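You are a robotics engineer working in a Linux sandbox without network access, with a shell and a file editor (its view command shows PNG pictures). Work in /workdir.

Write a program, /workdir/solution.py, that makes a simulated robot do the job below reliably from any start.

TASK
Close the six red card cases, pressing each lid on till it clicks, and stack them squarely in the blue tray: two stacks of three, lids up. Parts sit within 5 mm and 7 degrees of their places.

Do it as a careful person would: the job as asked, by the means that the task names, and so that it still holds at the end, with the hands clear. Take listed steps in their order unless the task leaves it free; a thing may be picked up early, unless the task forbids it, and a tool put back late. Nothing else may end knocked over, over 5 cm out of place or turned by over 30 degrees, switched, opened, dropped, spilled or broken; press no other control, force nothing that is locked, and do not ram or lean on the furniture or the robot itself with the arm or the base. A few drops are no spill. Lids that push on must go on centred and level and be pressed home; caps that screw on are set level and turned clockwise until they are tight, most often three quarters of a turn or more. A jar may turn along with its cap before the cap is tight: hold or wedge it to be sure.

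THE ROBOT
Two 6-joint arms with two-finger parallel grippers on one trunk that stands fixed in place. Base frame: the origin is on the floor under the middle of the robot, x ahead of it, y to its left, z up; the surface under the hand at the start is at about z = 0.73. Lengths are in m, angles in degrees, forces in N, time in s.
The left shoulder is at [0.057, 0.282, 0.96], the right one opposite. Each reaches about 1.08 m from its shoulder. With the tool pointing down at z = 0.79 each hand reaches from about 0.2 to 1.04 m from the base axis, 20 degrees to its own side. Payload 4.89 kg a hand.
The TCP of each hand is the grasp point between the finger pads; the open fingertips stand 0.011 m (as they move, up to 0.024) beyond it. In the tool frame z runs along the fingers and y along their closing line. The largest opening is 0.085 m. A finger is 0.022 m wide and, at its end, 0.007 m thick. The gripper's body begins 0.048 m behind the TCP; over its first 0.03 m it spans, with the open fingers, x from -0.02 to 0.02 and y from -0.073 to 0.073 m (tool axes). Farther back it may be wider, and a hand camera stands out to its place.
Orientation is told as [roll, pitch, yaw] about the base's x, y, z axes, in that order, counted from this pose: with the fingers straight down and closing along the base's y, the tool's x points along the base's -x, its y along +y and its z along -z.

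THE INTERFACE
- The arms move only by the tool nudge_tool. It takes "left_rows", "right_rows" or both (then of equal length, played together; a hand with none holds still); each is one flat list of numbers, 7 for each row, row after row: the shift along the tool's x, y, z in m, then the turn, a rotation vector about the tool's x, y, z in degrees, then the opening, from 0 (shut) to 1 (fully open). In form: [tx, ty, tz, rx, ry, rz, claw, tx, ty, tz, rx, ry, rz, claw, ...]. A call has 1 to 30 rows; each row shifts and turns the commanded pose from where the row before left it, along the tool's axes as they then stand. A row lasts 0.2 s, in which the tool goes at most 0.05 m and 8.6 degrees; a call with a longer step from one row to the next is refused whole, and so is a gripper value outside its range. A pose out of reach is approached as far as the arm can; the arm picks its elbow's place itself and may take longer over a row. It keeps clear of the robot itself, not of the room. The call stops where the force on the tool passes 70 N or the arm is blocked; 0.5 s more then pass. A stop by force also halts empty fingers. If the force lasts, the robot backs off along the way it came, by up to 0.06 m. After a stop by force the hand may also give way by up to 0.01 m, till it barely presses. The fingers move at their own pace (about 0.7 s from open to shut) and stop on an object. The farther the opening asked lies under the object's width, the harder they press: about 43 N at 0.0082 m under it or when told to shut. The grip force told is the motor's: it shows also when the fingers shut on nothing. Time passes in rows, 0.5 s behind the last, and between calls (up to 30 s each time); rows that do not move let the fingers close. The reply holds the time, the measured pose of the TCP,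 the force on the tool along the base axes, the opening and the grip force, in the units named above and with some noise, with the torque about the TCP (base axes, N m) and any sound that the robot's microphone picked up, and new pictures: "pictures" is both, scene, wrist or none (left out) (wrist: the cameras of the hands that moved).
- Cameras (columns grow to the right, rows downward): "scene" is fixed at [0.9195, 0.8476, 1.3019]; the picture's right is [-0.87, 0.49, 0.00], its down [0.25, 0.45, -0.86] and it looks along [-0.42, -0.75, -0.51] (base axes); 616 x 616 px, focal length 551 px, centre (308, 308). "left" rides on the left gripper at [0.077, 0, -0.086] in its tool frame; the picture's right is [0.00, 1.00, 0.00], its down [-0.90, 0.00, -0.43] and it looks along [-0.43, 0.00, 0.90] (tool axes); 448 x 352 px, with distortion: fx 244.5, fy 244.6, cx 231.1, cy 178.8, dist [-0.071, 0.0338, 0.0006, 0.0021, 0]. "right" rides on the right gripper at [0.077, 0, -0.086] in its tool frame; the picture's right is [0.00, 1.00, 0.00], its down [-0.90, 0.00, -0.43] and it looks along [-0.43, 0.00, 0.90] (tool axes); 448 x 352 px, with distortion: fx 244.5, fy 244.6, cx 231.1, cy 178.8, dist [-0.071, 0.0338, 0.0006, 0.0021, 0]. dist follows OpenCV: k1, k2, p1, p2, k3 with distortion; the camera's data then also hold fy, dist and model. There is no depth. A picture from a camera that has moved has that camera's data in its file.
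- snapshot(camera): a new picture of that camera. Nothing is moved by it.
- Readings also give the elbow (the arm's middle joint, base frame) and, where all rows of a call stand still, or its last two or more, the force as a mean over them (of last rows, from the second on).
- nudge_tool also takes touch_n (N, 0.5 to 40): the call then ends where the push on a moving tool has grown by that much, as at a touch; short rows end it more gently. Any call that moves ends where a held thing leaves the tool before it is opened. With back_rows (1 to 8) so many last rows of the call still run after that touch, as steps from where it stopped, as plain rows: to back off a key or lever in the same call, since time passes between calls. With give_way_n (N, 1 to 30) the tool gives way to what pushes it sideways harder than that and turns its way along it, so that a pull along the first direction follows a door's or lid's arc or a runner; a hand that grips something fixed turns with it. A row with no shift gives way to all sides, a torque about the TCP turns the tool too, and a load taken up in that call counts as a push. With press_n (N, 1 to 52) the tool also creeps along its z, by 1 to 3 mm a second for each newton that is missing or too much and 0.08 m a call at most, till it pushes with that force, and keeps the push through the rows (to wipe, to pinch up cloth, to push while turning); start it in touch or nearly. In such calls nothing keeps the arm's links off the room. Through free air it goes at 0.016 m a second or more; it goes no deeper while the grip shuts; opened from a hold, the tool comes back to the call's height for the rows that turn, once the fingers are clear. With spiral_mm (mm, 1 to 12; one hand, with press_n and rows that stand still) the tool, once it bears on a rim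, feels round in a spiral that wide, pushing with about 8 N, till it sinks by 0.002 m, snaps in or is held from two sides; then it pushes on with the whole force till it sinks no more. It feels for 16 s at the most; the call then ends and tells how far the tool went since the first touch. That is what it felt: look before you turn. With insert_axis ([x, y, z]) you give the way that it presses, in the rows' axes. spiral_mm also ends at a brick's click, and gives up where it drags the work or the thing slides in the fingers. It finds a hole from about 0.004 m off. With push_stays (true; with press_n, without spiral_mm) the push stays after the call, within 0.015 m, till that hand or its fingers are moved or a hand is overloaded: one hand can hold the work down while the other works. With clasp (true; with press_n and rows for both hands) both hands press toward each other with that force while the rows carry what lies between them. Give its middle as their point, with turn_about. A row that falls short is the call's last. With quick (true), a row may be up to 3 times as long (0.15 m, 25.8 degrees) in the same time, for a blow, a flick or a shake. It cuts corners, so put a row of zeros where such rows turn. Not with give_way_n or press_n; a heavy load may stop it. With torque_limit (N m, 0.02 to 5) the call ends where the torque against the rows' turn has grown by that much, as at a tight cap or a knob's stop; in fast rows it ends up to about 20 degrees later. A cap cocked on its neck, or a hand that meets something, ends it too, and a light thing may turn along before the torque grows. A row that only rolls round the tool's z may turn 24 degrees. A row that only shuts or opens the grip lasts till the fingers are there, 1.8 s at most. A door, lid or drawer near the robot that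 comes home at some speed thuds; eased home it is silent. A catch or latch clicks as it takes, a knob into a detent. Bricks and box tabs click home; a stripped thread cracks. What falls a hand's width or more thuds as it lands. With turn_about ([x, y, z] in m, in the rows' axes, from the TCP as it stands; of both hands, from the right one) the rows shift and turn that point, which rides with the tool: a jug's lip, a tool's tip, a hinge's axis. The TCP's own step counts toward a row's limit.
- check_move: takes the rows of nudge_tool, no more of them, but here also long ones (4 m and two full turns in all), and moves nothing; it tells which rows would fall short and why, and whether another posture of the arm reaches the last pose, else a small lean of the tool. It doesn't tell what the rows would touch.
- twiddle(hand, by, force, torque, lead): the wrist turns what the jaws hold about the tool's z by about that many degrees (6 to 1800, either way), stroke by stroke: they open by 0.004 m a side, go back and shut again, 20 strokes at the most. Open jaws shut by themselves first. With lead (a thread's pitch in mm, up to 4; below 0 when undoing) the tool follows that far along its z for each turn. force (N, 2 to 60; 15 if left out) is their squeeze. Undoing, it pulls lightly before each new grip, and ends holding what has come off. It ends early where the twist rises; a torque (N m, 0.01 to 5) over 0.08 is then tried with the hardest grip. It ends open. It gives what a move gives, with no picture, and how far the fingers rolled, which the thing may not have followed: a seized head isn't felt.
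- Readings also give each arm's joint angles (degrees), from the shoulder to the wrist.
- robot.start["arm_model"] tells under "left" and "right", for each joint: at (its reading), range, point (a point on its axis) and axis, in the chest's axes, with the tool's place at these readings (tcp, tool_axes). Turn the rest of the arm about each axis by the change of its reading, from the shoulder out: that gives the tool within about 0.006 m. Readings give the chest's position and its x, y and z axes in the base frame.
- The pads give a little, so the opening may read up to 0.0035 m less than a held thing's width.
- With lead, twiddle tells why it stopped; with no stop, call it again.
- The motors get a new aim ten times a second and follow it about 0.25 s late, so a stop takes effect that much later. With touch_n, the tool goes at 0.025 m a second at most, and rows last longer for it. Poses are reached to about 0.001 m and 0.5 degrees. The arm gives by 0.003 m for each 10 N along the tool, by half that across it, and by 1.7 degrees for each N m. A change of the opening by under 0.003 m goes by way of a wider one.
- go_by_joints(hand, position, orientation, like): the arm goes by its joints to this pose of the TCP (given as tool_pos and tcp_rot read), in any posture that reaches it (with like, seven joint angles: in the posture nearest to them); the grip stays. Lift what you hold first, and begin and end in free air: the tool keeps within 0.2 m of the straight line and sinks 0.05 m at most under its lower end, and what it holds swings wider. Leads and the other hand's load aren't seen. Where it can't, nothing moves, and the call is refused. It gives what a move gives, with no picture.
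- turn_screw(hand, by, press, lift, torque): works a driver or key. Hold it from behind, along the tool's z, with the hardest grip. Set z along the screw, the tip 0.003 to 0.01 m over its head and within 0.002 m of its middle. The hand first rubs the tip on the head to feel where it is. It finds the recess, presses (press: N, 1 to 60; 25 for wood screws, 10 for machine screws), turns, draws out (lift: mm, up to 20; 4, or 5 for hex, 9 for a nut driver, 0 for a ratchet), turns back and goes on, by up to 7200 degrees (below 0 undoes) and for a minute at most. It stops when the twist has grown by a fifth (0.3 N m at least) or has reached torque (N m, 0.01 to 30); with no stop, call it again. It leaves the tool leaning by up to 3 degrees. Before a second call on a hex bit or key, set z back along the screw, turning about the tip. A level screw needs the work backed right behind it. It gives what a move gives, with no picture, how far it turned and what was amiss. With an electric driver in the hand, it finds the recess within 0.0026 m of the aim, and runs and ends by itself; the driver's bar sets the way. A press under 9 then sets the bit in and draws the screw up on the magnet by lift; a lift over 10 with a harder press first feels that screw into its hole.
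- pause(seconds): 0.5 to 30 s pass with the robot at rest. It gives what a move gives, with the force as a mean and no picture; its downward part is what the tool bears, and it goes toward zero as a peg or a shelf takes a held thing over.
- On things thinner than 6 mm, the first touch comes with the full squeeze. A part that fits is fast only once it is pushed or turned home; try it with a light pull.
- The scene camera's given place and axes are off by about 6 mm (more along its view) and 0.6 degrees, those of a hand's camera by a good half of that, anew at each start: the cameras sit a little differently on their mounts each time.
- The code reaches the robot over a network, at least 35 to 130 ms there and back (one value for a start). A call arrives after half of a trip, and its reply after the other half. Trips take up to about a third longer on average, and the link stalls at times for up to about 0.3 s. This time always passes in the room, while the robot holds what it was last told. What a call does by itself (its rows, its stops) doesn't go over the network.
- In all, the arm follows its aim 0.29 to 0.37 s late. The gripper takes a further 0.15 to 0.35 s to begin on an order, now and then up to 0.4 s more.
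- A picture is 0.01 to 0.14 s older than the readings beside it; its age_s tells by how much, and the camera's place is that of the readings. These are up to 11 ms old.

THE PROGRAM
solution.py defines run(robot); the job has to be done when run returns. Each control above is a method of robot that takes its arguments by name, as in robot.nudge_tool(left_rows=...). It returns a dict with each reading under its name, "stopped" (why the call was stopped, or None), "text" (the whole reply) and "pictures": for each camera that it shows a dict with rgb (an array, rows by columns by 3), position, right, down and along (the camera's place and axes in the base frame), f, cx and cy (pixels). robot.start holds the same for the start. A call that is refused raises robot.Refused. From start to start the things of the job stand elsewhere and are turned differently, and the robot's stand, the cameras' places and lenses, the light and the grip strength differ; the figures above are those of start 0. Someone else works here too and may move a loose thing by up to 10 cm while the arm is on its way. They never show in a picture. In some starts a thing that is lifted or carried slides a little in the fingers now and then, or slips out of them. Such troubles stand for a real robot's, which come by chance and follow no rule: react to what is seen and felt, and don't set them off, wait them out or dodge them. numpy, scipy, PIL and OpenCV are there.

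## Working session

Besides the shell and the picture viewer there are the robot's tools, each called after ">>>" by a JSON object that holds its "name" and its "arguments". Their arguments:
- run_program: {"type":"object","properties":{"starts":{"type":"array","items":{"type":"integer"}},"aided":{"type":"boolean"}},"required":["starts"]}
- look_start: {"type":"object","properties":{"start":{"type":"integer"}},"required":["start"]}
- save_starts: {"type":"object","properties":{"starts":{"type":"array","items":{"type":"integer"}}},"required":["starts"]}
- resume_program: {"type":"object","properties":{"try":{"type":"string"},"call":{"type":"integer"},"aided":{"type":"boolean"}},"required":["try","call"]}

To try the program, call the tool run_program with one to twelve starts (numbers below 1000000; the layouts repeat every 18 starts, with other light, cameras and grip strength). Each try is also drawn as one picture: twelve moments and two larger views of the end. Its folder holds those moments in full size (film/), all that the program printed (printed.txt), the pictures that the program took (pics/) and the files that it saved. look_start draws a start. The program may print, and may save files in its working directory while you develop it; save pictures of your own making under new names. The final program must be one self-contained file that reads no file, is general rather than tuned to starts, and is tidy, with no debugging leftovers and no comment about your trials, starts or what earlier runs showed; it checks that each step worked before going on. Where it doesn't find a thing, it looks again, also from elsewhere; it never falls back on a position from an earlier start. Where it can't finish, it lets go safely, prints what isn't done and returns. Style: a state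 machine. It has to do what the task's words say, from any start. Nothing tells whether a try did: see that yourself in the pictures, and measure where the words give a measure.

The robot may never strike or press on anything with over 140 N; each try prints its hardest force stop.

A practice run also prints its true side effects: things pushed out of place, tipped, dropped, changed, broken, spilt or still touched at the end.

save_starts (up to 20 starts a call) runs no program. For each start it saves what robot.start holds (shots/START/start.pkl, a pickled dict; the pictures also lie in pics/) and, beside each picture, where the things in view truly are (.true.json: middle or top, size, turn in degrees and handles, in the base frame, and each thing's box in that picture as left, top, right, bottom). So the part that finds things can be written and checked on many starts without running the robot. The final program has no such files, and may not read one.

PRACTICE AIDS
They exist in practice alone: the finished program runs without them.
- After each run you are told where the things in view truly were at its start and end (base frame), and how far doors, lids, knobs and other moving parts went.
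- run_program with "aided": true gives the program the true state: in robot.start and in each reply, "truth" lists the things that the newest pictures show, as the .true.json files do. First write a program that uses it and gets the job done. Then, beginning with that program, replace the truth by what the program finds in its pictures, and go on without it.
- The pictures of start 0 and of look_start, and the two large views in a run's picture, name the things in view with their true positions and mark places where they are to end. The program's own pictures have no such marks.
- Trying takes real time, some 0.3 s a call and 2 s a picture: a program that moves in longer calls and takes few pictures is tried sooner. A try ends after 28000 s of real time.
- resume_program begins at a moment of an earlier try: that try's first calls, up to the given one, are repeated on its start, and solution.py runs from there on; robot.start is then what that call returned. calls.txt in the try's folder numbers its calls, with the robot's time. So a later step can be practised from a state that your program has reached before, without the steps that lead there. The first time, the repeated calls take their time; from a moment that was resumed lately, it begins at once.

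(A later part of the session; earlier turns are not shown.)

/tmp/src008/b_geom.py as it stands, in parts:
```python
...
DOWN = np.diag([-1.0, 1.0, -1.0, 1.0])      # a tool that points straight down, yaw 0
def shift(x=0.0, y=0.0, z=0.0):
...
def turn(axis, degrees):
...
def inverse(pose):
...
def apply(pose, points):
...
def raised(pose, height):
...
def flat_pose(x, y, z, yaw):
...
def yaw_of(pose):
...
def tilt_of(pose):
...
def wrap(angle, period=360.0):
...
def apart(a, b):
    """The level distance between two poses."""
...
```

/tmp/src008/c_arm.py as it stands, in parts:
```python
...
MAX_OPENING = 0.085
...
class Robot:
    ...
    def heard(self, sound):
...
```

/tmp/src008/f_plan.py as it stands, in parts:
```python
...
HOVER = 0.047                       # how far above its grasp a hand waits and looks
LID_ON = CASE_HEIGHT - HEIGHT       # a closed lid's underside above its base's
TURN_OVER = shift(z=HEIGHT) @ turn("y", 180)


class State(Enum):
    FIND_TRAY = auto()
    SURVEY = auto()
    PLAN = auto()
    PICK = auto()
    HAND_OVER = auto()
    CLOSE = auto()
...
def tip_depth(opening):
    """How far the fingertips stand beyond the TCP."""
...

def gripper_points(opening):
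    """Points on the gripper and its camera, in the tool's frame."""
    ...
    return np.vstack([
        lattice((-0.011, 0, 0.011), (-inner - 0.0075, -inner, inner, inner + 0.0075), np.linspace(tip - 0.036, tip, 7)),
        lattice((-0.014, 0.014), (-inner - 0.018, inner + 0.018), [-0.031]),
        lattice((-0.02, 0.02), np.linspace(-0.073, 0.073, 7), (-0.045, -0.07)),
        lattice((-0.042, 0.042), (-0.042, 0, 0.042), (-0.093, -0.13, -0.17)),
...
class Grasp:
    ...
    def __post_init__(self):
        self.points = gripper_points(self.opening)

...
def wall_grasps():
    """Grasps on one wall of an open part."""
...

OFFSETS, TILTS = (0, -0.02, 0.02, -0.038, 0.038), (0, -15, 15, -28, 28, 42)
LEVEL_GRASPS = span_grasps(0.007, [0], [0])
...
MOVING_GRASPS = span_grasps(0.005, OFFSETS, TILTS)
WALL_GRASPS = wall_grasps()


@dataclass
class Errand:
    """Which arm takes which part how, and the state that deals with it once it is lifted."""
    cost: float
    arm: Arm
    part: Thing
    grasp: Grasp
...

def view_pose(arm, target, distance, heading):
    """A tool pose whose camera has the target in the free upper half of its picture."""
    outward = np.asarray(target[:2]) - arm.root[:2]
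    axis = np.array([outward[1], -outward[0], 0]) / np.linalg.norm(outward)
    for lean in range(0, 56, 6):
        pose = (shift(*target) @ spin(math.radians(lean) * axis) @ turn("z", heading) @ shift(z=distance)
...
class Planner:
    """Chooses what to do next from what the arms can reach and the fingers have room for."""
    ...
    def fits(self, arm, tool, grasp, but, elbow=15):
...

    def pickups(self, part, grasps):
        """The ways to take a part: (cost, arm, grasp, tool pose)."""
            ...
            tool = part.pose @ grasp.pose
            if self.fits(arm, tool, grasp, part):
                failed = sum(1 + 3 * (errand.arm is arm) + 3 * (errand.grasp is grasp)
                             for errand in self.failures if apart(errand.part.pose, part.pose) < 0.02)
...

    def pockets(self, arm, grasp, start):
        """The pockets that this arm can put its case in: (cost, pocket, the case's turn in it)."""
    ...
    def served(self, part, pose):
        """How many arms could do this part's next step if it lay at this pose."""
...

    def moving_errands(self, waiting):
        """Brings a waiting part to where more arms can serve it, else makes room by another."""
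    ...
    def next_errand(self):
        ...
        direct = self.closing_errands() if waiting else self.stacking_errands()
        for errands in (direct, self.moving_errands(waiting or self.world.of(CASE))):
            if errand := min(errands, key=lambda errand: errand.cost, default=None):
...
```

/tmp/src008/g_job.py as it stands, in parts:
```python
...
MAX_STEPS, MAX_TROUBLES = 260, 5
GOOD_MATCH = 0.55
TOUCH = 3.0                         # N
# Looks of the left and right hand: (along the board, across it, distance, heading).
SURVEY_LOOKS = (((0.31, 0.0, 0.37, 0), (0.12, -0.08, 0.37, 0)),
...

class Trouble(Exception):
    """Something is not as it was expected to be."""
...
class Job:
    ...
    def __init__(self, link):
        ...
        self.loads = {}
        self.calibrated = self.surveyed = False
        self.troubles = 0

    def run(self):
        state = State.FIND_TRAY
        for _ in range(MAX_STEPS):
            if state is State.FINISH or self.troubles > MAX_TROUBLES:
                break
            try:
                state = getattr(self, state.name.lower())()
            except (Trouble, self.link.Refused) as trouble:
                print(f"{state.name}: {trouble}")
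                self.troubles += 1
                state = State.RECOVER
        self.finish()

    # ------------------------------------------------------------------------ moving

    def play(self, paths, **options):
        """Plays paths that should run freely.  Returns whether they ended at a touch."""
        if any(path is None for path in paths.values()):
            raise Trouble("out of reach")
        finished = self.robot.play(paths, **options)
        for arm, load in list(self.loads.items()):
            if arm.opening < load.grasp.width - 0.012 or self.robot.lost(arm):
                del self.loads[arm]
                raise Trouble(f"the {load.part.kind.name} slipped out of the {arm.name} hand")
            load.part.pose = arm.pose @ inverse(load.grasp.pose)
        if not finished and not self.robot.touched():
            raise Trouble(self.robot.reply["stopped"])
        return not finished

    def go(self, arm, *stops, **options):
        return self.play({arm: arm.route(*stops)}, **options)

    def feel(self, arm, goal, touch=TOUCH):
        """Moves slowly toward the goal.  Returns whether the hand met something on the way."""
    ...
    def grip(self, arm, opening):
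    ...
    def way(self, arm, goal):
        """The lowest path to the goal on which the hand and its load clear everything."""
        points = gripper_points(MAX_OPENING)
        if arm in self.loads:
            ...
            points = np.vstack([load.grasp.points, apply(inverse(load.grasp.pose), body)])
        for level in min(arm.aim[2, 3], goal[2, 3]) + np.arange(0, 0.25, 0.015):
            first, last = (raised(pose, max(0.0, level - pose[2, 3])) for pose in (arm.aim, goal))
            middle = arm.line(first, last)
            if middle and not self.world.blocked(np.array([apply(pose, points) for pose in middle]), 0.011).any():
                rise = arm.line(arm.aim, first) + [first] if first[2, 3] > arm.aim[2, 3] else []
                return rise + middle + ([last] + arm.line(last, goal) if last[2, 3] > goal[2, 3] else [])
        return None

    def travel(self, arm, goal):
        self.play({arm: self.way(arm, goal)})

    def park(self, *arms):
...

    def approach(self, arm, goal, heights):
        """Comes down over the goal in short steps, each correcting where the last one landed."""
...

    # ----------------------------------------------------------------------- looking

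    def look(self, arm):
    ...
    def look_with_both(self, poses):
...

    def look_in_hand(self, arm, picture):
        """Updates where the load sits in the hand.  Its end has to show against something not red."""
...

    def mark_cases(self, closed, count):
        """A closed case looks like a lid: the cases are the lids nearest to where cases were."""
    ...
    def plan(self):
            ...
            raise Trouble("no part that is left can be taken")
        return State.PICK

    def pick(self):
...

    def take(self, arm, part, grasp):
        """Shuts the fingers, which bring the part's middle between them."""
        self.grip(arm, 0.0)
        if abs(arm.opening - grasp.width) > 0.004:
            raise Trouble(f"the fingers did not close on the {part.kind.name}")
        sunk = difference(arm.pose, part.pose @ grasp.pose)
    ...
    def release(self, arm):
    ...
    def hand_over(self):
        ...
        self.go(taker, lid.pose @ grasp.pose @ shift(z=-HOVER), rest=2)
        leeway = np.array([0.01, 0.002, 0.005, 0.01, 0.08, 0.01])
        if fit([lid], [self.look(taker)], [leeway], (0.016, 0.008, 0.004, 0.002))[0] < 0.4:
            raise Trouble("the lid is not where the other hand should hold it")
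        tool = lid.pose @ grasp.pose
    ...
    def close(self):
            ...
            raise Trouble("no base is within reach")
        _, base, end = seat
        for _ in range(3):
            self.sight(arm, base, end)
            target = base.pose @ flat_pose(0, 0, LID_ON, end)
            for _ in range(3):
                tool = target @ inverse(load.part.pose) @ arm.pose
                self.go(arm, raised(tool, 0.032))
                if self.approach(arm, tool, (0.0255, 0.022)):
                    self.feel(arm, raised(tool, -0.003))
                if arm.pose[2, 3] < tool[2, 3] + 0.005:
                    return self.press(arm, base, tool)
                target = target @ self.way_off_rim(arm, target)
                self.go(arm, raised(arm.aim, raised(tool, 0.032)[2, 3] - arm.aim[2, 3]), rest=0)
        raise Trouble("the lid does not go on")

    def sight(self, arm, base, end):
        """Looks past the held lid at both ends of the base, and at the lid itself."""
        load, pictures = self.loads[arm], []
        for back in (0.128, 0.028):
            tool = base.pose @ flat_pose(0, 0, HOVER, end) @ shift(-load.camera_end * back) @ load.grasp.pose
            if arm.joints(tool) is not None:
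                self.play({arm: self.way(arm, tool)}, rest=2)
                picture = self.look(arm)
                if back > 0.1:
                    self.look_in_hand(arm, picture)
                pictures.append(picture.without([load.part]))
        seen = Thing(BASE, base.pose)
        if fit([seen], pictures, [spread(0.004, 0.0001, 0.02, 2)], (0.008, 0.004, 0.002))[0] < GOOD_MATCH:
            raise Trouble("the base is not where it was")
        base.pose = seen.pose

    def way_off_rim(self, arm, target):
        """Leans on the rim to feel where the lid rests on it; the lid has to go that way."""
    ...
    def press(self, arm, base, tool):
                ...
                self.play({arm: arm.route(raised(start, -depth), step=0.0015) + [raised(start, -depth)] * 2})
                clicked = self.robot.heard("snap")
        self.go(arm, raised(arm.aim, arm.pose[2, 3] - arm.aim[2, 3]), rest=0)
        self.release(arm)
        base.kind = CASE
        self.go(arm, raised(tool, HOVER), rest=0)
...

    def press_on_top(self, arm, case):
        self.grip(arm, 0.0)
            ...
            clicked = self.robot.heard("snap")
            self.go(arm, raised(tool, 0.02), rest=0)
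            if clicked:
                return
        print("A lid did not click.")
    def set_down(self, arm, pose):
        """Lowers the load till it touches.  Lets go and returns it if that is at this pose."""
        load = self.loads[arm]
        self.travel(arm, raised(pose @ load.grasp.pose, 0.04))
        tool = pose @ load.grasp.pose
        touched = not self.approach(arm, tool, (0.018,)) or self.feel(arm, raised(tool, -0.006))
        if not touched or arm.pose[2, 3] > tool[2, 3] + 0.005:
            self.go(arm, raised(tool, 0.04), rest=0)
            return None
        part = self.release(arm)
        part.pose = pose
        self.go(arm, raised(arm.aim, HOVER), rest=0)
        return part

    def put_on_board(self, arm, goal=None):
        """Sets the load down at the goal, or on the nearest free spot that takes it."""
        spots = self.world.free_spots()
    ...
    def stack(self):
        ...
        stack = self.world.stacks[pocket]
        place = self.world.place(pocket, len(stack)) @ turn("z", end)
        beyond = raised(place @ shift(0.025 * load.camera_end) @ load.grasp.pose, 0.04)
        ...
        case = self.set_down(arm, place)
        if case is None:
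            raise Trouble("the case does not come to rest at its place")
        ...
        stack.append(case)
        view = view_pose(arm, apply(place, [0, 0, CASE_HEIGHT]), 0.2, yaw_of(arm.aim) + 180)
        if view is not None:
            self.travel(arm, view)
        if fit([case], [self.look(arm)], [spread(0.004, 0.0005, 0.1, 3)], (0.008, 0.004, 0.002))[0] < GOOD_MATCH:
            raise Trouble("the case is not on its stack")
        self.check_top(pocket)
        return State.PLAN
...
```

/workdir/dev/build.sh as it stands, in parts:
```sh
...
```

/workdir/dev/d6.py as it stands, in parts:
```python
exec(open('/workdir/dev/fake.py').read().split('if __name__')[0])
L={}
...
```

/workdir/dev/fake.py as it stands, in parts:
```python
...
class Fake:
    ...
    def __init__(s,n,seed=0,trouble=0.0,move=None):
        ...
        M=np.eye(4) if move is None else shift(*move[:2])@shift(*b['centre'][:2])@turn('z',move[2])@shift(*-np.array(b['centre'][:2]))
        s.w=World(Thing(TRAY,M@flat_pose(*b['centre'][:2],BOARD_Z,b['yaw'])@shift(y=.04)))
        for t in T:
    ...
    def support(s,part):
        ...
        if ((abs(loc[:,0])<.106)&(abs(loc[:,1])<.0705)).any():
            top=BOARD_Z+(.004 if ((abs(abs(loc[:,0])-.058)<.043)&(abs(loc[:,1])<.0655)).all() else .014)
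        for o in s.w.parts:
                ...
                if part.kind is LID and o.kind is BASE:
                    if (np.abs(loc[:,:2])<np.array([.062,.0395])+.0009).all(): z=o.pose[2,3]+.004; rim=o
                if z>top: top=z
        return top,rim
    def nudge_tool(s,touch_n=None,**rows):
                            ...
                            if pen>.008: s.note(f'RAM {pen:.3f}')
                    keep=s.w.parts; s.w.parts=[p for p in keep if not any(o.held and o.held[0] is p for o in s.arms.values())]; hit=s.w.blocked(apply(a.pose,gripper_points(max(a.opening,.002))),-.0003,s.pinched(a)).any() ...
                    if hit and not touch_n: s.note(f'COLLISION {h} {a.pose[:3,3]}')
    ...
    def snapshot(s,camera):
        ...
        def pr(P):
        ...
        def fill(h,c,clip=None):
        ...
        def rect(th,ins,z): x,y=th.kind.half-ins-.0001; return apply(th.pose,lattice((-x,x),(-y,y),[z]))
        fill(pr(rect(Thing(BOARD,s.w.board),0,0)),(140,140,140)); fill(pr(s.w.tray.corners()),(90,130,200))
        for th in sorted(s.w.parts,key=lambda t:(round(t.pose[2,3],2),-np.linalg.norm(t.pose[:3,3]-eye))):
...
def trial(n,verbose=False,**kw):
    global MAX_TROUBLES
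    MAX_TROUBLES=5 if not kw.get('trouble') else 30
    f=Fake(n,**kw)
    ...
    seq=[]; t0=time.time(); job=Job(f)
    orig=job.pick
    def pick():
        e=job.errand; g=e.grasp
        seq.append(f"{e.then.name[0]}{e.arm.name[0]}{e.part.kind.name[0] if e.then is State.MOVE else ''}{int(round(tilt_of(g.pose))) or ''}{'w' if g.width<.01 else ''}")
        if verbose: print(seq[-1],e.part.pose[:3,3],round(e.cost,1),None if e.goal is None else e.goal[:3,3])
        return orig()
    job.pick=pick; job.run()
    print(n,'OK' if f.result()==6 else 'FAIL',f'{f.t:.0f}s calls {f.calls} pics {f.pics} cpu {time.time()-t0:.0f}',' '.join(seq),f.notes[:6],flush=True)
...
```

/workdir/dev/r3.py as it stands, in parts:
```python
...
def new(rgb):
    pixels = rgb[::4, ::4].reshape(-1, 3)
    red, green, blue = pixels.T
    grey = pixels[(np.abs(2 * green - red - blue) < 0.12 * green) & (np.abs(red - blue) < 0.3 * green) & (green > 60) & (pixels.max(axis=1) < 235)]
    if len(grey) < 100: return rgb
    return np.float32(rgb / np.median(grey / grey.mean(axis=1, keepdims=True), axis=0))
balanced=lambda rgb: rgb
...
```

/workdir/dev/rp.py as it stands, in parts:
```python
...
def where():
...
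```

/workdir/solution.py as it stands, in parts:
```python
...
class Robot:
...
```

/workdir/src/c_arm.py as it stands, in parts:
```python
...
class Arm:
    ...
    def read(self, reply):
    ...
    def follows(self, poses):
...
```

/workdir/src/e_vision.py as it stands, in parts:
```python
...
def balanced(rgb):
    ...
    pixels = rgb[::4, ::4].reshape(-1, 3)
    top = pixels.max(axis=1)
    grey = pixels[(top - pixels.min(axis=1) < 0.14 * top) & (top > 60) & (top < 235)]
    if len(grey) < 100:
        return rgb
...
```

```bash
cd /workdir && python3 - <<'EOF'
def sub(path, old, new, count=1):
    s=open(path).read(); assert s.count(old)>=1,(path,old); open(path,'w').write(s.replace(old,new,count))
p='src/e_vision.py'
sub(p,'''    top = pixels.max(axis=1)
    grey = pixels[(top - pixels.min(axis=1) < 0.14 * top) & (top > 60) & (top < 235)]
''','''    red, green, blue = pixels.T
    grey = pixels[(np.abs(1.955 * green - red - blue) < 0.09 * green) & (np.abs(red - blue) < 0.38 * green)
                  & (green > 60) & (pixels.max(axis=1) < 235)]
''')
p='src/f_plan.py'
sub(p,'''    FIND_TRAY = auto()
''','''    FIND_BOARD = auto()
''')
sub(p,'''    PICK = auto()
''','''    SLIDE = auto()
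    PICK = auto()
''')
sub(p,'''        lattice((-0.011, 0, 0.011), (-inner - 0.0075, -inner, inner, inner + 0.0075), np.linspace(tip - 0.036, tip, 7)),
        lattice((-0.014, 0.014), (-inner - 0.018, inner + 0.018), [-0.031]),
''','''        lattice((-0.011, 0, 0.011), both(inner, inner + 0.0063), np.linspace(tip - 0.036, tip, 5)),
        lattice((-0.0085, 0.0085), both(inner + 0.011, inner + 0.0153), np.linspace(tip - 0.0075, tip - 0.03, 4)),
        lattice((-0.014, 0.014), both(inner + 0.024), [-0.031]),
''')
sub(p,'''def gripper_points(opening):''','''def both(*values):
    return [sign * value for value in values for sign in (-1, 1)]


def gripper_points(opening):''')
sub(p,'''OFFSETS, TILTS =''','''def sliding_grasps(way):
    """The open fingers astride a part's top edges, high enough to pass over the rail.

    One of them is to draw the part this way along its y; the hand may lean the same way."""
    return [Grasp(turn("z", 90 + 90 * way) @ shift(0, MAX_OPENING / 2, lowest) @ turn("x", lean)
                  @ shift(0, -MAX_OPENING / 2, tip_depth(MAX_OPENING)) @ turn("z", end) @ DOWN, MAX_OPENING, 0, lean / 3)
            for end, (lean, lowest) in itertools.product((0, 180), ((0, 0.0182), (4, 0.0173), (8, 0.0165)))]


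OFFSETS, TILTS =''')
sub(p,'''WALL_GRASPS = wall_grasps()
''','''WALL_GRASPS = wall_grasps()
SLIDING_GRASPS = {way: sliding_grasps(way) for way in (-1, 1)}


def drawn(part, grasp, distance):
    """The tool's pose once a finger has drawn the part this far along its y."""
    gap = MAX_OPENING / 2 - HALF[1] + (0.0032 if part.kind is BASE else 0.0005)
    return part.pose @ shift(y=distance + math.copysign(gap, distance)) @ grasp.pose
''')
sub(p,'''    """Which arm takes which part how, and the state that deals with it once it is lifted."""
''','''    """Which arm takes which part how, and the state that deals with the part then."""
''')
sub(p,'''def view_pose(arm, target, distance, heading):
    """A tool pose whose camera has the target in the free upper half of its picture."""
''','''def view_pose(arm, target, distance, heading, least_lean=0):
    """A tool pose whose camera has the target in the free upper half of its picture."""
''')
sub(p,'for lean in range(0, 56, 6):','for lean in range(least_lean, 56, 6):')
sub(p,'''    def moving_errands(self, waiting):''','''    def sliding_errands(self, waiting):
        """Draws a part that the fingers have no room for a little way to where they have."""
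        for part in waiting:
            if not part.lies_flat or self.served(part, part.pose):
                continue
            stuck = not any(self.pickups(part, MOVING_GRASPS))
            body = lattice(np.linspace(-HALF[0], HALF[0], 9), both(HALF[1]), [0.005])
            for way, grasps in SLIDING_GRASPS.items():
                goals = {distance: Thing(part.kind, part.pose @ shift(y=distance)) for distance in itertools.takewhile(
                    lambda distance: not self.world.blocked(apply(part.pose, body + [0, distance, 0]), 0.003, part).any(),
                    way * np.arange(0.003, 0.03, 0.0015))}
                good = [distance for distance, goal in goals.items() if self.served(part, goal.pose)]
                if stuck and not good:
                    good = [distance for distance, goal in goals.items() if any(self.pickups(goal, MOVING_GRASPS, part))]
                for cost, arm, grasp, _ in self.pickups(part, grasps if good else []):
                    distance = good[min(len(good) // 2, 5)]
                    if self.fits(arm, drawn(part, grasp, distance), grasp, part):
                        yield Errand(cost - 30, arm, part, grasp, State.SLIDE, distance)

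    def moving_errands(self, waiting):''')
sub(p,'''    def pickups(self, part, grasps):''','''    def pickups(self, part, grasps, but=None):''')
sub(p,'''            if self.fits(arm, tool, grasp, part):
                failed''','''            if self.fits(arm, tool, grasp, but or part):
                failed''')
sub(p,'''        for errands in (direct, self.moving_errands(waiting or self.world.of(CASE))):''',
'''        waiting = waiting or self.world.of(CASE)
        for errands in (itertools.chain(direct, self.sliding_errands(waiting)), self.moving_errands(waiting)):''')

p='src/g_job.py'
s=open(p).read()
a=s.index('# Looks of the left'); b=s.index('class Trouble')
s=s[:a]+'''# How far along the board the left and the right hand look, how far across it, from what
# distance, with what heading and with what lean.
SURVEY_LOOKS = (((0.42, 0.08), -0.05, 0.40, 0, 30), ((0.25, 0.25), -0.05, 0.40, 0, 30),
                ((0.08, 0.42), -0.05, 0.40, 0, 30), ((0.05, 0.27), -0.02, 0.29, 80, 0),
                ((0.27, 0.05), -0.02, 0.29, 80, 0), ((0.40, 0.16), -0.02, 0.29, -80, 0),
                ((0.16, 0.40), -0.02, 0.29, -80, 0))
# The way of a lid's leading corner onto its base: how far outside the base's corner, how high,
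# and whether the lid is tilted.  The lid hooks the corner, draws it a little to square the base,
# comes level over the other walls and goes back to the middle.
HOOKING = ((0.0035, 0.031, True), (0.0035, 0.0175, True), (-0.003, 0.0175, True),
           (-0.004, 0.016, False), (0.0009, 0.015, False))


'''+s[b:]
s=s.replace('State.FIND_TRAY','State.FIND_BOARD')
s=s.replace('''        self.calibrated = self.surveyed = False
''','''        self.doubts = []        # poses that a close look did not bear out
        self.calibrated = self.surveyed = False
''')
a=s.index('        for level in min(arm.aim[2, 3]'); b=s.index('    def travel(')
s=s[:a]+'''        for level in min(arm.aim[2, 3], goal[2, 3]) + np.arange(0, 0.25, 0.015):
            first, last = (raised(pose, level - pose[2, 3]) if level > pose[2, 3] else pose for pose in (arm.aim, goal))
            legs = ([] if first is arm.aim else arm.line(arm.aim, first), arm.line(first, last),
                    [] if last is goal else arm.line(last, goal))
            if None not in legs and not self.world.blocked(
                    np.array([apply(pose, points) for pose in legs[1]]), 0.011).any():
                return legs[0] + legs[0][-1:] + legs[1] + legs[1][-1:] * bool(legs[2]) + legs[2]
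        return None

'''+s[b:]
a=s.index('    def approach('); b=s.index('    # ----------------------------------------------------------------------- looking')
s=s[:a]+s[b:]
a=s.index('    def look_in_hand('); b=s.index('    def mark_cases(')
s=s[:a]+'''    def confirm(self, thing, pictures):
        """Checks from close by that a thing is where it was, and refines its pose.

        A survey follows a failed check; if that finds the thing at the same place, it is believed."""
        seen = Thing(thing.kind, thing.pose)
        fit([seen], pictures, [on_the_level(0.002, 1)], (0.004, 0.003))
        if shows(seen, pictures):
            change, doubt = difference(seen.pose, thing.pose), spread(0.0008, 0, 0, 0.4) * [1, 0.4, 1, 1, 1, 1]
            thing.pose = changed(thing.pose, (change - np.clip(change / 2, -doubt, doubt)) * (doubt > 0))
        elif not any(apart(thing.pose, pose) < 0.004 for pose in self.doubts):
            self.doubts.append(thing.pose)
            raise Trouble(f"the {thing.kind.name} is not where it was")

    def look_in_hand(self, arm, picture):
        """Updates where the load sits in the hand.  Its end has to show against something not red."""
        load = self.loads[arm]
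        picture = picture.without(self.world.parts + self.world.stacked)
        seen = Thing(load.part.kind, load.part.pose)
        fit([seen], [picture], [np.array([0.01, 0.001, 0.004, 0.002, 0.06, 0.003])], (0.016, 0.006, 0.003, 0.002))
        if match(seen, [picture], 0.0015) < 0.4:
            raise Trouble(f"the {seen.kind.name} is not where the hand took it")
        if np.any(np.abs(difference(seen.pose, load.part.pose)[[0, 2, 4]]) > [0.002, 0.0025, 0.04]):
            load.part.pose = seen.pose
            load.grasp = Grasp(inverse(seen.pose) @ arm.pose, load.grasp.opening, load.grasp.width, 0)

    def sight(self, arm, place, under, half):
        """Looks at the load, and past it at both ends of the thing under its place."""
        load, pictures = self.loads[arm], []
        others = [thing for thing in [load.part, *self.world.stacked] if thing.pose[2, 3] > under.pose[2, 3] + 0.002]
        for back in (0.066 + half, 0.09 - half):
            tool = raised(place, HOVER) @ shift(-load.camera_end * back) @ load.grasp.pose
            if path := self.way(arm, tool):
                self.play({arm: path}, rest=2)
                picture = self.look(arm)
                if back > half:
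                    self.look_in_hand(arm, picture)
                pictures.append(picture.without([load.part, *others]))
        self.confirm(under, pictures)

    def count_stack(self, pocket, pictures):
        """The cases that sit squarely in a pocket, judged by the height of the top one."""
        best, stack = GOOD_MATCH, []
        for level in range(STACK_HEIGHT):
            top = Thing(STACKED, self.world.place(pocket, level))
            fit([top], pictures, [spread(0.004, 0.0005, 0.1, 3)], (0.008, 0.004, 0.003))
            if (found := match(top, pictures)) > best:
                best, stack = found, [Thing(STACKED, self.world.place(pocket, below)) for below in range(level)] + [top]
        return stack

    def check_top(self, pocket):
        """Takes a stack's top case for a loose one again if it is not on its place."""
        stack = self.world.stacks[pocket]
        if stack:
            place = self.world.place(pocket, len(stack) - 1)
            if apart(stack[-1].pose, place) > 0.0035 or abs(wrap(yaw_of(stack[-1].pose) - yaw_of(place), 180)) > 3.5:
                self.world.parts.append(Thing(CASE, stack.pop().pose))

    def find_fixtures(self, pictures):
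        """Fits the tray and the rail, and looks for them afresh if they were moved."""
        world = self.world
        pictures = [picture.without(world.stacked) for picture in pictures]
        for thing in (world.tray, world.rail):
            fit([thing], pictures, [on_the_level(0.01, 3)], (0.012, 0.006))
            if match(thing, pictures, 0.004) < 0.6 and (found := find_one(pictures, thing.kind, world.board[:2, 3])):
                thing.pose = found.pose @ turn("z", 180 * (found.pose[:3, 0] @ thing.pose[:3, 0] < 0))
        if not self.calibrated:
            fit([world.tray, world.rail], pictures, [on_the_level(0.01, 3)] * 2, (0.006, 0.003), self.robot.arms)

    def find_parts(self, pictures):
        """The loose parts in the pictures.  The first time, this also calibrates the cameras."""
        fixtures = [self.world.tray, self.world.rail]
        parts = find_rectangles(pictures, LID, self.world.board[:2, 3], 2 * CASES)
        arms = () if self.calibrated else self.robot.arms
        for reaches in ((0.012, 0.006, 0.003), (0.004, 0.003)):
            spreads = [on_the_level(0.01, 6) if self.world.overhang(thing.pose[:3, 3]) < -0.012 or thing in fixtures
                       else spread(0.01, 0.006, 4, 6) for thing in fixtures + parts]
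            fit(fixtures + parts, pictures, spreads, reaches, arms)
            for part in parts:
                part.kind = classify(part, pictures)
        for thing in fixtures:
            thing.pose = flat_pose(*thing.pose[:2, 3], BOARD_Z, yaw_of(thing.pose))
        for part in parts:
            lay(part, pictures)
            part.kind = classify(part, pictures)
        return [part for part in parts if match(part, pictures) > 0.3]

    # ------------------------------------------------------------------------ states

    def find_board(self):
        for x, y in ((0.76, 0.0), (0.6, 0.0), (0.9, 0.0), (0.7, 0.2), (0.7, -0.2)):
            pictures = self.look_with_both([view_pose(arm, (x, y + 0.2 * arm.side, BOARD_Z), 0.48, 0)
                                            for arm in self.robot.arms])
            tray = find_one(pictures, TRAY, (x, y))
            rail = tray and find_one(pictures, RAIL, tray.pose[:2, 3])
            if rail:
                self.world = World(tray, rail)
                self.planner = Planner(self.robot, self.world)
                return State.SURVEY
        print("The board with the tray is nowhere to be seen.")
        return State.FINISH

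    def survey(self):
        world, pictures = self.world, []
        aside = 0.03 * np.array([math.sin(2.4 * self.troubles), math.cos(2.4 * self.troubles) - 1])
        for alongs, across, distance, heading, lean in SURVEY_LOOKS:
            pictures += self.look_with_both([
                view_pose(arm, apply(world.board, [aside[0] - arm.side * along, aside[1] / 2 + across, 0.01]),
                          distance, yaw_of(world.board) + 90 + heading, lean)
                for arm, along in zip(self.robot.arms, alongs)])
        self.find_fixtures(pictures)
        world.stacks = tuple(self.count_stack(pocket, pictures) for pocket in (0, 1))
        stacked, closed = world.stacked, world.of(CASE)
        world.parts = self.find_parts([picture.without(stacked) for picture in pictures])
        self.mark_cases(closed, CASES - len(stacked) - len(world.of(BASE)))
        done = len(stacked) + len(world.of(CASE))
        for pocket in (0, 1):
            self.check_top(pocket)
        if not len(world.of(BASE)) == len(world.of(LID, UPTURNED)) == CASES - done:
            raise Trouble("the parts that show do not add up to six cases")
        self.calibrated = self.surveyed = True
        return State.PLAN

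'''+s[b:]
a=s.index('        return State.PICK\n'); b=s.index('    def take(')
s=s[:a]+'''        self.surveyed = False
        return State.SLIDE if self.errand.then is State.SLIDE else State.PICK

    def straddle(self, arm, part, grasp):
        """Checks that the part is still there and brings the open fingers down beside it."""
        self.park(self.robot.other(arm))
        arm.claw = 1.0
        self.travel(arm, raised(part.pose @ grasp.pose, HOVER))
        self.confirm(part, [self.look(arm)])
        arm.claw = grasp.opening / MAX_OPENING
        for aside in (0, 0.0018, -0.0018):
            tool = part.pose @ grasp.pose @ shift(y=aside)
            self.go(arm, raised(tool, 0.028), rest=1 if grasp.opening == MAX_OPENING else 4)
            if not self.feel(arm, tool) or arm.pose[2, 3] < tool[2, 3] + 0.002:
                return
        raise Trouble("a finger comes down on something")

    def slide(self):
        arm, part, grasp, distance = self.errand.arm, self.errand.part, self.errand.grasp, self.errand.goal
        self.straddle(arm, part, grasp)
        if self.feel(arm, drawn(part, grasp, distance)):
            raise Trouble(f"the {part.kind.name} does not slide")
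        part.pose = part.pose @ shift(y=distance)
        self.go(arm, raised(part.pose @ grasp.pose, 0.004), raised(part.pose @ grasp.pose, HOVER))
        self.confirm(part, [self.look(arm)])
        return State.PLAN

    def pick(self):
        arm, part, grasp = self.errand.arm, self.errand.part, self.errand.grasp
        self.straddle(arm, part, grasp)
        self.take(arm, part, grasp)
        self.world.parts.remove(part)
        self.go(arm, raised(arm.aim, HOVER), rest=0)
        return self.errand.then

'''+s[b:]
s=s.replace('''        leeway = np.array([0.01, 0.002, 0.005, 0.01, 0.08, 0.01])
        if fit([lid], [self.look(taker)], [leeway], (0.016, 0.008, 0.004, 0.002))[0] < 0.4:
''','''        pictures = [self.look(taker)]
        fit([lid], pictures, [np.array([0.01, 0.002, 0.005, 0.01, 0.08, 0.01])], (0.016, 0.008, 0.004, 0.002))
        if match(lid, pictures, 0.0015) < 0.4:
''')
a=s.index('        _, base, end = seat\n'); b=s.index('    def press_on_top(')
s=s[:a]+'''        _, base, end = seat
        clicks = self.robot.clicks
        for attempt in range(4):
            self.sight(arm, base.pose @ turn("z", end), base, HALF[0])
            ways = self.planner.hookings(arm, load.grasp, base.pose @ turn("z", end))
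            if not ways:
                raise Trouble("the base is out of reach")
            above, *way = ways[attempt % len(ways)]
            tool = base.pose @ flat_pose(0, 0, LID_ON, end) @ load.grasp.pose
            self.go(arm, raised(above, 0.012), above)
            if not any(self.feel(arm, pose) for pose in way):
                self.feel(arm, raised(tool, -0.003))
            if arm.pose[2, 3] < tool[2, 3] + 0.005:
                return self.press(arm, base, clicks)
            self.go(arm, raised(arm.aim, 0.02), rest=0)
        raise Trouble("the lid does not go on")

    def press(self, arm, base, clicks):
        """Presses the lid home, with the hand that holds it or else with shut fingertips."""
        start = arm.aim
        for depth in (0.0055, 0.0075):
            if self.robot.clicks == clicks:
                self.play({arm: arm.route(raised(start, -depth), step=0.0015)}, rest=3)
        self.go(arm, arm.pose, rest=0)
        self.release(arm)
        base.kind = CASE
        self.go(arm, raised(arm.aim, HOVER), rest=0)
        if self.robot.clicks == clicks:
            self.press_on_top(arm, base)
        return State.PLAN

'''+s[b:]
s=s.replace('''        self.grip(arm, 0.0)
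        for along in (0, -0.035, 0.035):''','''        self.grip(arm, 0.0)
        clicks = self.robot.clicks
        for along in (0, -0.035, 0.035):''')
s=s.replace('''            clicked = self.robot.heard("snap")
            self.go(arm, raised(tool, 0.02), rest=0)
            if clicked:
''','''            self.go(arm, raised(tool, 0.02), rest=0)
            if self.robot.clicks > clicks:
''')
a=s.index('        self.travel(arm, raised(pose @ load.grasp.pose, 0.04))'); b=s.index('    def put_on_board(')
s=s[:a]+'''        tool = pose @ load.grasp.pose
        self.travel(arm, raised(tool, 0.04))
        self.go(arm, raised(tool, 0.018))
        if not self.feel(arm, raised(tool, -0.005)) or arm.pose[2, 3] > tool[2, 3] + 0.004:
            self.go(arm, raised(tool, 0.04), rest=0)
            return None
        part = self.release(arm)
        part.pose = pose
        self.go(arm, raised(arm.aim, HOVER), rest=0)
        return part

'''+s[b:]
a=s.index('        place = self.world.place(pocket, len(stack)) @ turn("z", end)'); b=s.index('        if case is None:')
s=s[:a]+'''        under, half = (stack[-1], HALF[0]) if stack else (self.world.tray, TRAY.half[1])
        self.sight(arm, self.world.place(pocket, len(stack)) @ turn("z", end), under, half)
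        place = self.world.place(pocket, len(stack)) @ turn("z", end)
        case = self.set_down(arm, place)
'''+s[b:]
s=s.replace('''        if fit([case], [self.look(arm)], [spread(0.004, 0.0005, 0.1, 3)], (0.008, 0.004, 0.002))[0] < GOOD_MATCH:
            raise Trouble("the case is not on its stack")
''','''        self.confirm(case, [self.look(arm)])
''')
s=s.replace('view_pose(arm, apply(place, [0, 0, CASE_HEIGHT]), 0.2, yaw_of(arm.aim) + 180)','view_pose(arm, apply(place, [0, 0, CASE_HEIGHT]), 0.2, yaw_of(arm.aim) + 180)')
# HOOKING belongs to the planner
a=s.index("# The way of a lid's leading"); b=s.index('class Trouble')
hook=s[a:b].rstrip()+'\n'; s=s[:a]+'\n\n'+s[b:]
open(p,'w').write(s)
p='src/f_plan.py'
sub(p,'''TURN_OVER = shift(z=HEIGHT) @ turn("y", 180)
''','''TURN_OVER = shift(z=HEIGHT) @ turn("y", 180)
'''+hook)
sub(p,'''    def pockets(self''','''    def hookings(self, arm, grasp, seat):
        """For each corner of a base at this pose, the tool's way to hook the lid on; the nearest first."""
        nearest = np.where(apply(inverse(seat), arm.root)[:2] < 0, -1, 1)
        ways = []
        for signs in nearest * [(1, 1), (-1, -1), (-1, 1), (1, -1)]:
            tilt = turn("y", 3 * signs[0]) @ turn("x", -5 * signs[1])
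            ways.append([seat @ shift(*signs * (HALF + outside), height) @ (tilt if tilted else np.eye(4))
                         @ shift(*-signs * HALF) @ grasp.pose for outside, height, tilted in HOOKING])
        return [way for way in ways if arm.follows(way)]

    def pockets(self''')
# ---- fake
p='dev/fake.py'
sub(p,'''s.w=World(Thing(TRAY,M@flat_pose(*b['centre'][:2],BOARD_Z,b['yaw'])@shift(y=.04)))''','''B=M@flat_pose(*b['centre'][:2],BOARD_Z,b['yaw']); s.w=World(Thing(TRAY,B@shift(y=.04)),Thing(RAIL,B@shift(y=.166)))''')
sub(p,'BOARD_Z+(.004 if','BOARD_Z+(.0057 if')
sub(p,'''                    if (np.abs(loc[:,:2])<np.array([.062,.0395])+.0009).all(): z=o.pose[2,3]+.004; rim=o
''','''                    off=apply(inverse(o.pose),part.pose[:3,3])[:2]
                    if tilt_of(part.pose)>1 and np.abs(off).max()<.007: s.hooked=o
                    if getattr(s,'hooked',None) is o:
                        if np.abs(off).max()>.009: s.hooked=None
                        if tilt_of(part.pose)<1 and loc[:,2].min()<.022: o.pose=o.pose@shift(*(off-np.clip(off,-.0009,.0009)))
                        z=o.pose[2,3]+.004; rim=o
''')
sub(p,'''                    keep=s.w.parts;''','''                    if touch_n and not a.held and a.opening>.084 and abs(apply(P0,r[:3])[2]-P0[2,3])<.001:
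                        for o in s.w.parts:
                            q=apply(inverse(o.pose),apply(a.pose,[[0,-.0425,.011],[0,.0425,.011]])); w=.0368 if o.kind is BASE else .0395
                            if abs(q[:,0]).max()<.01 and abs(q[:,1].mean())<.01 and q[:,2].max()<.0215: o.pose=o.pose@shift(y=min(0,q[:,1].max()-w)+max(0,q[:,1].min()+w)); s.drawn=o
                    else: s.drawn=None
                    keep=s.w.parts;''')
sub(p,'''s.w.parts=[p for p in keep if not any(''','''s.w.parts=[p for p in keep if not (p.kind is BASE and apart(p.pose,a.pose)<.012) and p is not s.drawn and not any(''')
sub(p,'''fill(pr(s.w.tray.corners()),(90,130,200))''','''fill(pr(s.w.rail.corners()),(170,140,90)); fill(pr(s.w.tray.corners()),(90,130,200))''')
sub(p,'''    orig=job.pick
    def pick():
        e=job.errand; g=e.grasp
        seq.append(f"{e.then.name[0]}{e.arm.name[0]}{e.part.kind.name[0] if e.then is State.MOVE else ''}''','''    orig=job.straddle
    def pick(*args):
        e=job.errand; g=e.grasp
        seq.append(f"{e.then.name[0] if e.then is not State.SLIDE else 'D'}{e.arm.name[0]}{e.part.kind.name[0] if e.then in (State.MOVE,State.SLIDE) else ''}''')
sub(p,'''None if e.goal is None else e.goal[:3,3])
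        return orig()
    job.pick=pick''','''e.goal if np.ndim(e.goal)==0 else e.goal[:3,3])
        return orig(*args)
    job.straddle=pick''')
EOF
OMP_NUM_THREADS=1 python3 dev/fake.py 0
```

```text
Dlbw [0.568 0.108 0.742] -29.5 -0.028500000000000008
Hr32 [ 0.703 -0.357  0.742] -15.0 None
Cl [0.703 0.208 0.742] 0.9 None
Cr [ 0.575 -0.18   0.742] 1.3 None
Mrb [ 0.559 -0.425  0.742] -18.3 [ 0.588 -0.295  0.742]
Cl [0.588 0.44  0.742] 7.5 None
Mlb [ 0.585 -0.038  0.742] -17.8 [ 0.611 -0.055  0.742]
Mluw [0.817 0.365 0.742] -10.1 [0.795 0.265 0.742]
Hl32 [0.795 0.265 0.742] -14.9 None
Mrbw [ 0.816 -0.355  0.742] -7.8 [0.68  0.205 0.742]
Mrc [ 0.704 -0.198  0.742] 119.2 [ 0.703 -0.235  0.742]
Mrc [ 0.611 -0.055  0.742] 127.1 [ 0.588 -0.035  0.742]
Mlc [0.592 0.124 0.742] 116.9 [0.588 0.345 0.742]
Mrc [ 0.703 -0.235  0.742] 119.4 [ 0.703 -0.195  0.742]
Mrc [ 0.703 -0.195  0.742] 114.4 [ 0.68  -0.215  0.742]
Mrc [ 0.68  -0.215  0.742] 119.2 [ 0.703 -0.255  0.742]
Mrc [ 0.703 -0.255  0.742] 117.7 [ 0.726 -0.335  0.742]
Mlc [0.703 0.367 0.742] 119.4 [0.772 0.365 0.742]
Mlc [0.772 0.365 0.742] 121.6 [0.772 0.325 0.742]
Mlc [0.772 0.325 0.742] 117.1 [0.749 0.345 0.742]
Mlc [0.749 0.345 0.742] 119.0 [0.772 0.365 0.742]
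Mrc [ 0.726 -0.335  0.742] 118.8 [ 0.703 -0.355  0.742]
Mlc [0.588 0.345 0.742] 130.0 [0.634 0.345 0.742]
Mlc [0.772 0.365 0.742] 121.9 [0.795 0.345 0.742]
Mlc [0.634 0.345 0.742] 118.2 [0.611 0.365 0.742]
Mlc [0.795 0.345 0.742] 124.6 [0.795 0.305 0.742]
Mlc [0.795 0.305 0.742] 129.0 [0.772 0.345 0.742]
Mrc [ 0.703 -0.355  0.742] 124.5 [ 0.749 -0.355  0.742]
Mlc [0.772 0.345 0.742] 125.6 [0.749 0.365 0.742]
Mlc [0.749 0.365 0.742] 119.8 [0.726 0.345 0.742]
Mlc [0.726 0.345 0.742] 123.2 [0.772 0.345 0.742]
Mrc [ 0.749 -0.355  0.742] 122.5 [ 0.726 -0.335  0.742]
Mrc [ 0.588 -0.035  0.742] 128.8 [ 0.611 -0.055  0.742]
Mrc [ 0.726 -0.335  0.742] 121.9 [ 0.703 -0.315  0.742]
Mrc [ 0.703 -0.315  0.742] 121.3 [ 0.749 -0.335  0.742]
Mlc [0.772 0.345 0.742] 119.6 [0.795 0.365 0.742]
Mrc [ 0.588 -0.295  0.742] 127.8 [ 0.634 -0.295  0.742]
Mrc [ 0.749 -0.335  0.742] 120.4 [ 0.772 -0.355  0.742]
Mrc [ 0.772 -0.355  0.742] 118.7 [ 0.749 -0.335  0.742]
Mlc [0.611 0.365 0.742] 118.8 [0.657 0.365 0.742]
Mlc [0.657 0.365 0.742] 120.6 [0.611 0.365 0.742]
Mrc [ 0.634 -0.295  0.742] 125.5 [ 0.611 -0.275  0.742]
Mrc [ 0.749 -0.335  0.742] 117.4 [ 0.772 -0.355  0.742]
Mrc [ 0.772 -0.355  0.742] 117.6 [ 0.749 -0.335  0.742]
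Mrc [ 0.611 -0.055  0.742] 127.5 [ 0.588 -0.075  0.742]
Mlc [0.611 0.365 0.742] 125.6 [0.588 0.345 0.742]
Mlc [0.588 0.345 0.742] 125.2 [0.611 0.365 0.742]
Mlc [0.611 0.365 0.742] 122.7 [0.588 0.345 0.742]
Mlc [0.588 0.345 0.742] 125.5 [0.611 0.365 0.742]
Mrc [ 0.611 -0.275  0.742] 123.7 [ 0.588 -0.295  0.742]
Mlc [0.795 0.365 0.742] 124.8 [0.749 0.345 0.742]
Mlc [0.749 0.345 0.742] 122.4 [0.772 0.305 0.742]
Mlc [0.772 0.305 0.742] 118.6 [0.795 0.325 0.742]
Mlc [0.611 0.365 0.742] 122.8 [0.588 0.345 0.742]
Mlc [0.795 0.325 0.742] 126.8 [0.772 0.305 0.742]
Mrc [ 0.588 -0.295  0.742] 129.4 [ 0.611 -0.275  0.742]
Mrc [ 0.749 -0.335  0.742] 122.6 [ 0.726 -0.355  0.742]
Mrc [ 0.726 -0.355  0.742] 119.4 [ 0.772 -0.355  0.742]
Mlc [0.772 0.305 0.742] 120.4 [0.795 0.365 0.742]
Mrc [ 0.772 -0.355  0.742] 122.2 [ 0.749 -0.335  0.742]
Mrc [ 0.749 -0.335  0.742] 116.9 [ 0.726 -0.355  0.742]
Mrc [ 0.726 -0.355  0.742] 128.9 [ 0.749 -0.335  0.742]
Mrc [ 0.611 -0.275  0.742] 127.5 [ 0.634 -0.295  0.742]
Mrc [ 0.634 -0.295  0.742] 121.9 [ 0.611 -0.315  0.742]
Mlc [0.795 0.365 0.742] 123.7 [0.749 0.365 0.742]
Mrc [ 0.749 -0.335  0.742] 121.8 [ 0.772 -0.355  0.742]
Mrc [ 0.772 -0.355  0.742] 119.4 [ 0.749 -0.335  0.742]
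Mlc [0.588 0.345 0.742] 123.5 [0.611 0.365 0.742]
Mrc [ 0.749 -0.335  0.742] 133.1 [ 0.726 -0.355  0.742]
Mlc [0.749 0.365 0.742] 123.1 [0.726 0.345 0.742]
Mrc [ 0.726 -0.355  0.742] 121.3 [ 0.749 -0.335  0.742]
Mlc [0.611 0.365 0.742] 119.8 [0.588 0.345 0.742]
Mlc [0.726 0.345 0.742] 121.3 [0.703 0.365 0.742]
Mrc [ 0.749 -0.335  0.742] 122.1 [ 0.772 -0.355  0.742]
Mlc [0.588 0.345 0.742] 120.8 [0.588 0.105 0.742]
Mlc [0.703 0.365 0.742] 122.9 [0.726 0.345 0.742]
Mlc [0.726 0.345 0.742] 129.1 [0.703 0.365 0.742]
Mlc [0.588 0.105 0.742] 116.8 [0.611 0.085 0.742]
Mlc [0.611 0.085 0.742] 115.6 [0.588 0.065 0.742]
Mlc [0.703 0.365 0.742] 118.5 [0.657 0.365 0.742]
Mrc [ 0.772 -0.355  0.742] 118.2 [ 0.749 -0.335  0.742]
Mrc [ 0.749 -0.335  0.742] 123.5 [ 0.772 -0.355  0.742]
Mrc [ 0.772 -0.355  0.742] 126.2 [ 0.726 -0.335  0.742]
Mlc [0.657 0.365 0.742] 119.2 [0.634 0.345 0.742]
Mlc [0.588 0.065 0.742] 125.2 [0.588 0.105 0.742]
Mlc [0.588 0.105 0.742] 118.3 [0.588 0.065 0.742]
Not done: 6 cases are not stacked, and 1 of them are not closed.
0 FAIL 1418s calls 949 pics 114 cpu 223 Dlbw Hr32 Cl Cr Mrb Cl Mlb Mluw Hl32 Mrbw Mrc Mrc Mlc Mrc Mrc Mrc Mrc Mlc Mlc Mlc Mlc Mrc Mlc Mlc Mlc Mlc Mlc Mrc Mlc Mlc Mlc Mrc Mrc Mrc Mrc Mlc Mrc Mrc Mrc Mlc Mlc Mrc Mrc Mrc Mrc Mlc Mlc Mlc Mlc Mrc Mlc Mlc Mlc Mlc Mlc Mrc Mrc Mrc Mlc Mrc Mrc Mrc Mrc Mrc Mlc Mrc Mrc Mlc Mrc Mlc Mrc Mlc Mlc Mrc Mlc Mlc Mlc Mlc Mlc Mlc Mrc Mrc Mrc Mlc Mlc Mlc []
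```

```bash
cd /workdir && python3 - <<'EOF'
def sub(path, old, new, count=1):
    s=open(path).read(); assert s.count(old)>=1,(path,old); open(path,'w').write(s.replace(old,new,count))
p='src/f_plan.py'
sub(p,'''def gripper_points(opening):
    """Points on the gripper and its camera, in the tool's frame."""
    tip, inner = tip_depth(min(opening, 0.08)), opening / 2
''','''def gripper_points(opening=MAX_OPENING, width=MAX_OPENING):
    """Points on the gripper and its camera, in the tool's frame, as it shuts from opening to width."""
    tip, inner = tip_depth(width), opening / 2
''')
sub(p,'self.points = gripper_points(self.opening)','self.points = gripper_points(self.opening, self.width)')
sub(p,'''@ turn("z", end) @ DOWN, MAX_OPENING, 0, lean / 3)''','''@ turn("z", end) @ DOWN,
                  MAX_OPENING, MAX_OPENING, lean / 3)''')
sub('src/g_job.py','gripper_points(MAX_OPENING)','gripper_points()')
p='dev/fake.py'
sub(p,'gripper_points(max(a.opening,.002))','gripper_points(max(a.opening,.002),a.opening)')
sub(p,'''    global MAX_TROUBLES
''','''    global MAX_TROUBLES,MAX_STEPS
    MAX_STEPS=120 if not kw.get('trouble') else 260
''')
EOF
(OMP_NUM_THREADS=1 python3 dev/fake.py 0 2 4 6 8 10 12 14 16 > /tmp/f1 2>&1 & OMP_NUM_THREADS=1 python3 dev/fake.py 1 3 5 7 9 11 13 15 17 > /tmp/f2 2>&1; wait; cat /tmp/f1 /tmp/f2)
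```

```text
Done: six closed cases stand in the tray, in two stacks of three.
0 OK 464s calls 263 pics 84 cpu 46 Drb Drl Dlb Dlu Hl32 Hr32 Cl Cr Mrb Cl Mrb Cr Sr Sl Sl Sr Sl Sr []
Done: six closed cases stand in the tray, in two stacks of three.
2 OK 442s calls 251 pics 81 cpu 44 Dlb Dlu Drb Drl Drb Hr32 Hl32 Cr Cl Cr Mrb Cl Sl Sl Sl Sl Sr Sr15 []
Done: six closed cases stand in the tray, in two stacks of three.
4 OK 431s calls 248 pics 81 cpu 46 Dlb Dlu Drb Drl Hr32 Hl32 Cr Cl Cr Mrb Cl Sl Sl Sl Sl Sr Sr []
Not done: 6 cases are not stacked, and 1 of them are not closed.
6 FAIL 670s calls 444 pics 73 cpu 100 Dlb Dlu Hr32 Drb4 Cl Dlb4 Dlb Cl Cl Mrb Mlu Hl32 Mrb Mrb Mrc Mrc Mrc Mrc Mrb Mrb Mrc Mrc Mrc Mrb Mrc Mrc Mrc Mrc Mrc Mrc Mrc Mrb Mrb Mrb Mrb Mrb Mrb Mrc Mrc Mrc []
MOVE: there is no free spot to set the part down
RECOVER: there is no free spot to set the part down
RECOVER: there is no free spot to set the part down
RECOVER: there is no free spot to set the part down
RECOVER: there is no free spot to set the part down
RECOVER: there is no free spot to set the part down
FINISH: there is no free spot to set the part down
Not done: 6 cases are not stacked, and 2 of them are not closed.
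8 FAIL 463s calls 260 pics 37 cpu 49 Dlb Drb Hr32 Cr Cl Mlb Mll15 Cl Mlb15 Mlb25w Mlu45w []
Done: six closed cases stand in the tray, in two stacks of three.
10 OK 428s calls 241 pics 82 cpu 35 Dlb Dlu Drb Drl Hr32 Hl32 Cr Cl Cl Cr Sr Sl Sl Sr Sr Sl []
Done: six closed cases stand in the tray, in two stacks of three.
12 OK 439s calls 247 pics 81 cpu 42 Drb Drl Dlu Hl32 Hr42 Cl Cl Cr Mrb Cr Sr Sl Sl Sr Sl Sr []
Done: six closed cases stand in the tray, in two stacks of three.
14 OK 442s calls 256 pics 83 cpu 51 Dll Dlb Dll Dlu Drb Drl Hr32 Hl32 Cr Cl Cr Mlb Cl Sl Sl Sl Sl Sr Sr15 []
Done: six closed cases stand in the tray, in two stacks of three.
16 OK 476s calls 261 pics 81 cpu 56 Drb Dlu Hr32 Drb Cr Cl Cr Mlu Hl32 Mlbw Cl Sl15 Sr15 Sl15 Sr15 Sr15 Sl15 []
Done: six closed cases stand in the tray, in two stacks of three.
1 OK 428s calls 249 pics 83 cpu 43 Dlb Dlb Dlu Drl Hr32 Hl32 Cl Cl Cr Mrb Cl Sl Sl Sl Sl Sl Sl []
Done: six closed cases stand in the tray, in two stacks of three.
3 OK 446s calls 249 pics 84 cpu 48 Dlb Dlu Drb Drl Dlb Hr32 Hl32 Cl Cl Cr Cl Sl Sl Sl Sr Sl Sr []
HAND_OVER: out of reach
RECOVER: there is no free spot to set the part down
RECOVER: there is no free spot to set the part down
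RECOVER: there is no free spot to set the part down
RECOVER: there is no free spot to set the part down
RECOVER: there is no free spot to set the part down
FINISH: there is no free spot to set the part down
Not done: 6 cases are not stacked, and 6 of them are not closed.
5 FAIL 89s calls 44 pics 26 cpu 26 Drb Drl Dlu Dlb Hl32 []
Done: six closed cases stand in the tray, in two stacks of three.
7 OK 449s calls 262 pics 85 cpu 47 Dlb Dlu Drb Drl Drb Hr32 Hl32 Cr Cr Mrb Cr Mlb Cl Sl Sl Sl Sr Sr Sr []
Done: six closed cases stand in the tray, in two stacks of three.
9 OK 436s calls 246 pics 81 cpu 38 Dlb Dlu Drb Hr32 Hl32 Cr Cl Cl Mrb Cr Sr Sl Sl Sr Sr Sl []
SURVEY: the parts that show do not add up to six cases
MOVE: there is no free spot to set the part down
RECOVER: there is no free spot to set the part down
RECOVER: there is no free spot to set the part down
RECOVER: there is no free spot to set the part down
RECOVER: there is no free spot to set the part down
FINISH: there is no free spot to set the part down
Not done: 6 cases are not stacked, and 0 of them are not closed.
11 FAIL 413s calls 251 pics 50 cpu 46 Drb Hr32 Cr Cr Mlb Cl Mll15 Mlb28 Cl Mlb45w []
Done: six closed cases stand in the tray, in two stacks of three.
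13 OK 417s calls 238 pics 80 cpu 31 Dlb Dlu Drb Drl Hr32 Hl32 Cr Cl Cr Cl Sl Sl Sl Sl Sr Sr15 []
STACK: the stacked case is not where it was
Done: six closed cases stand in the tray, in two stacks of three.
15 OK 523s calls 292 pics 98 cpu 59 Dlb Dlu Dlb Drb Hr32 Hl32 Cl Cr Mrb Cl Mlb Mrc Drl4 Cr Sr15 Sl Sl Sl Sr15 Sr28 Sl []
Done: six closed cases stand in the tray, in two stacks of three.
17 OK 445s calls 256 pics 80 cpu 51 Dlb Dlu Drb Drl Hr32 Hl32 Cr Cl Mrb Cr Mlb Cl Sl Sl Sl Sl Sr Sr15 []
```

```bash
cd /workdir && sh dev/build.sh rec
```

```text
1477 solution.py
```

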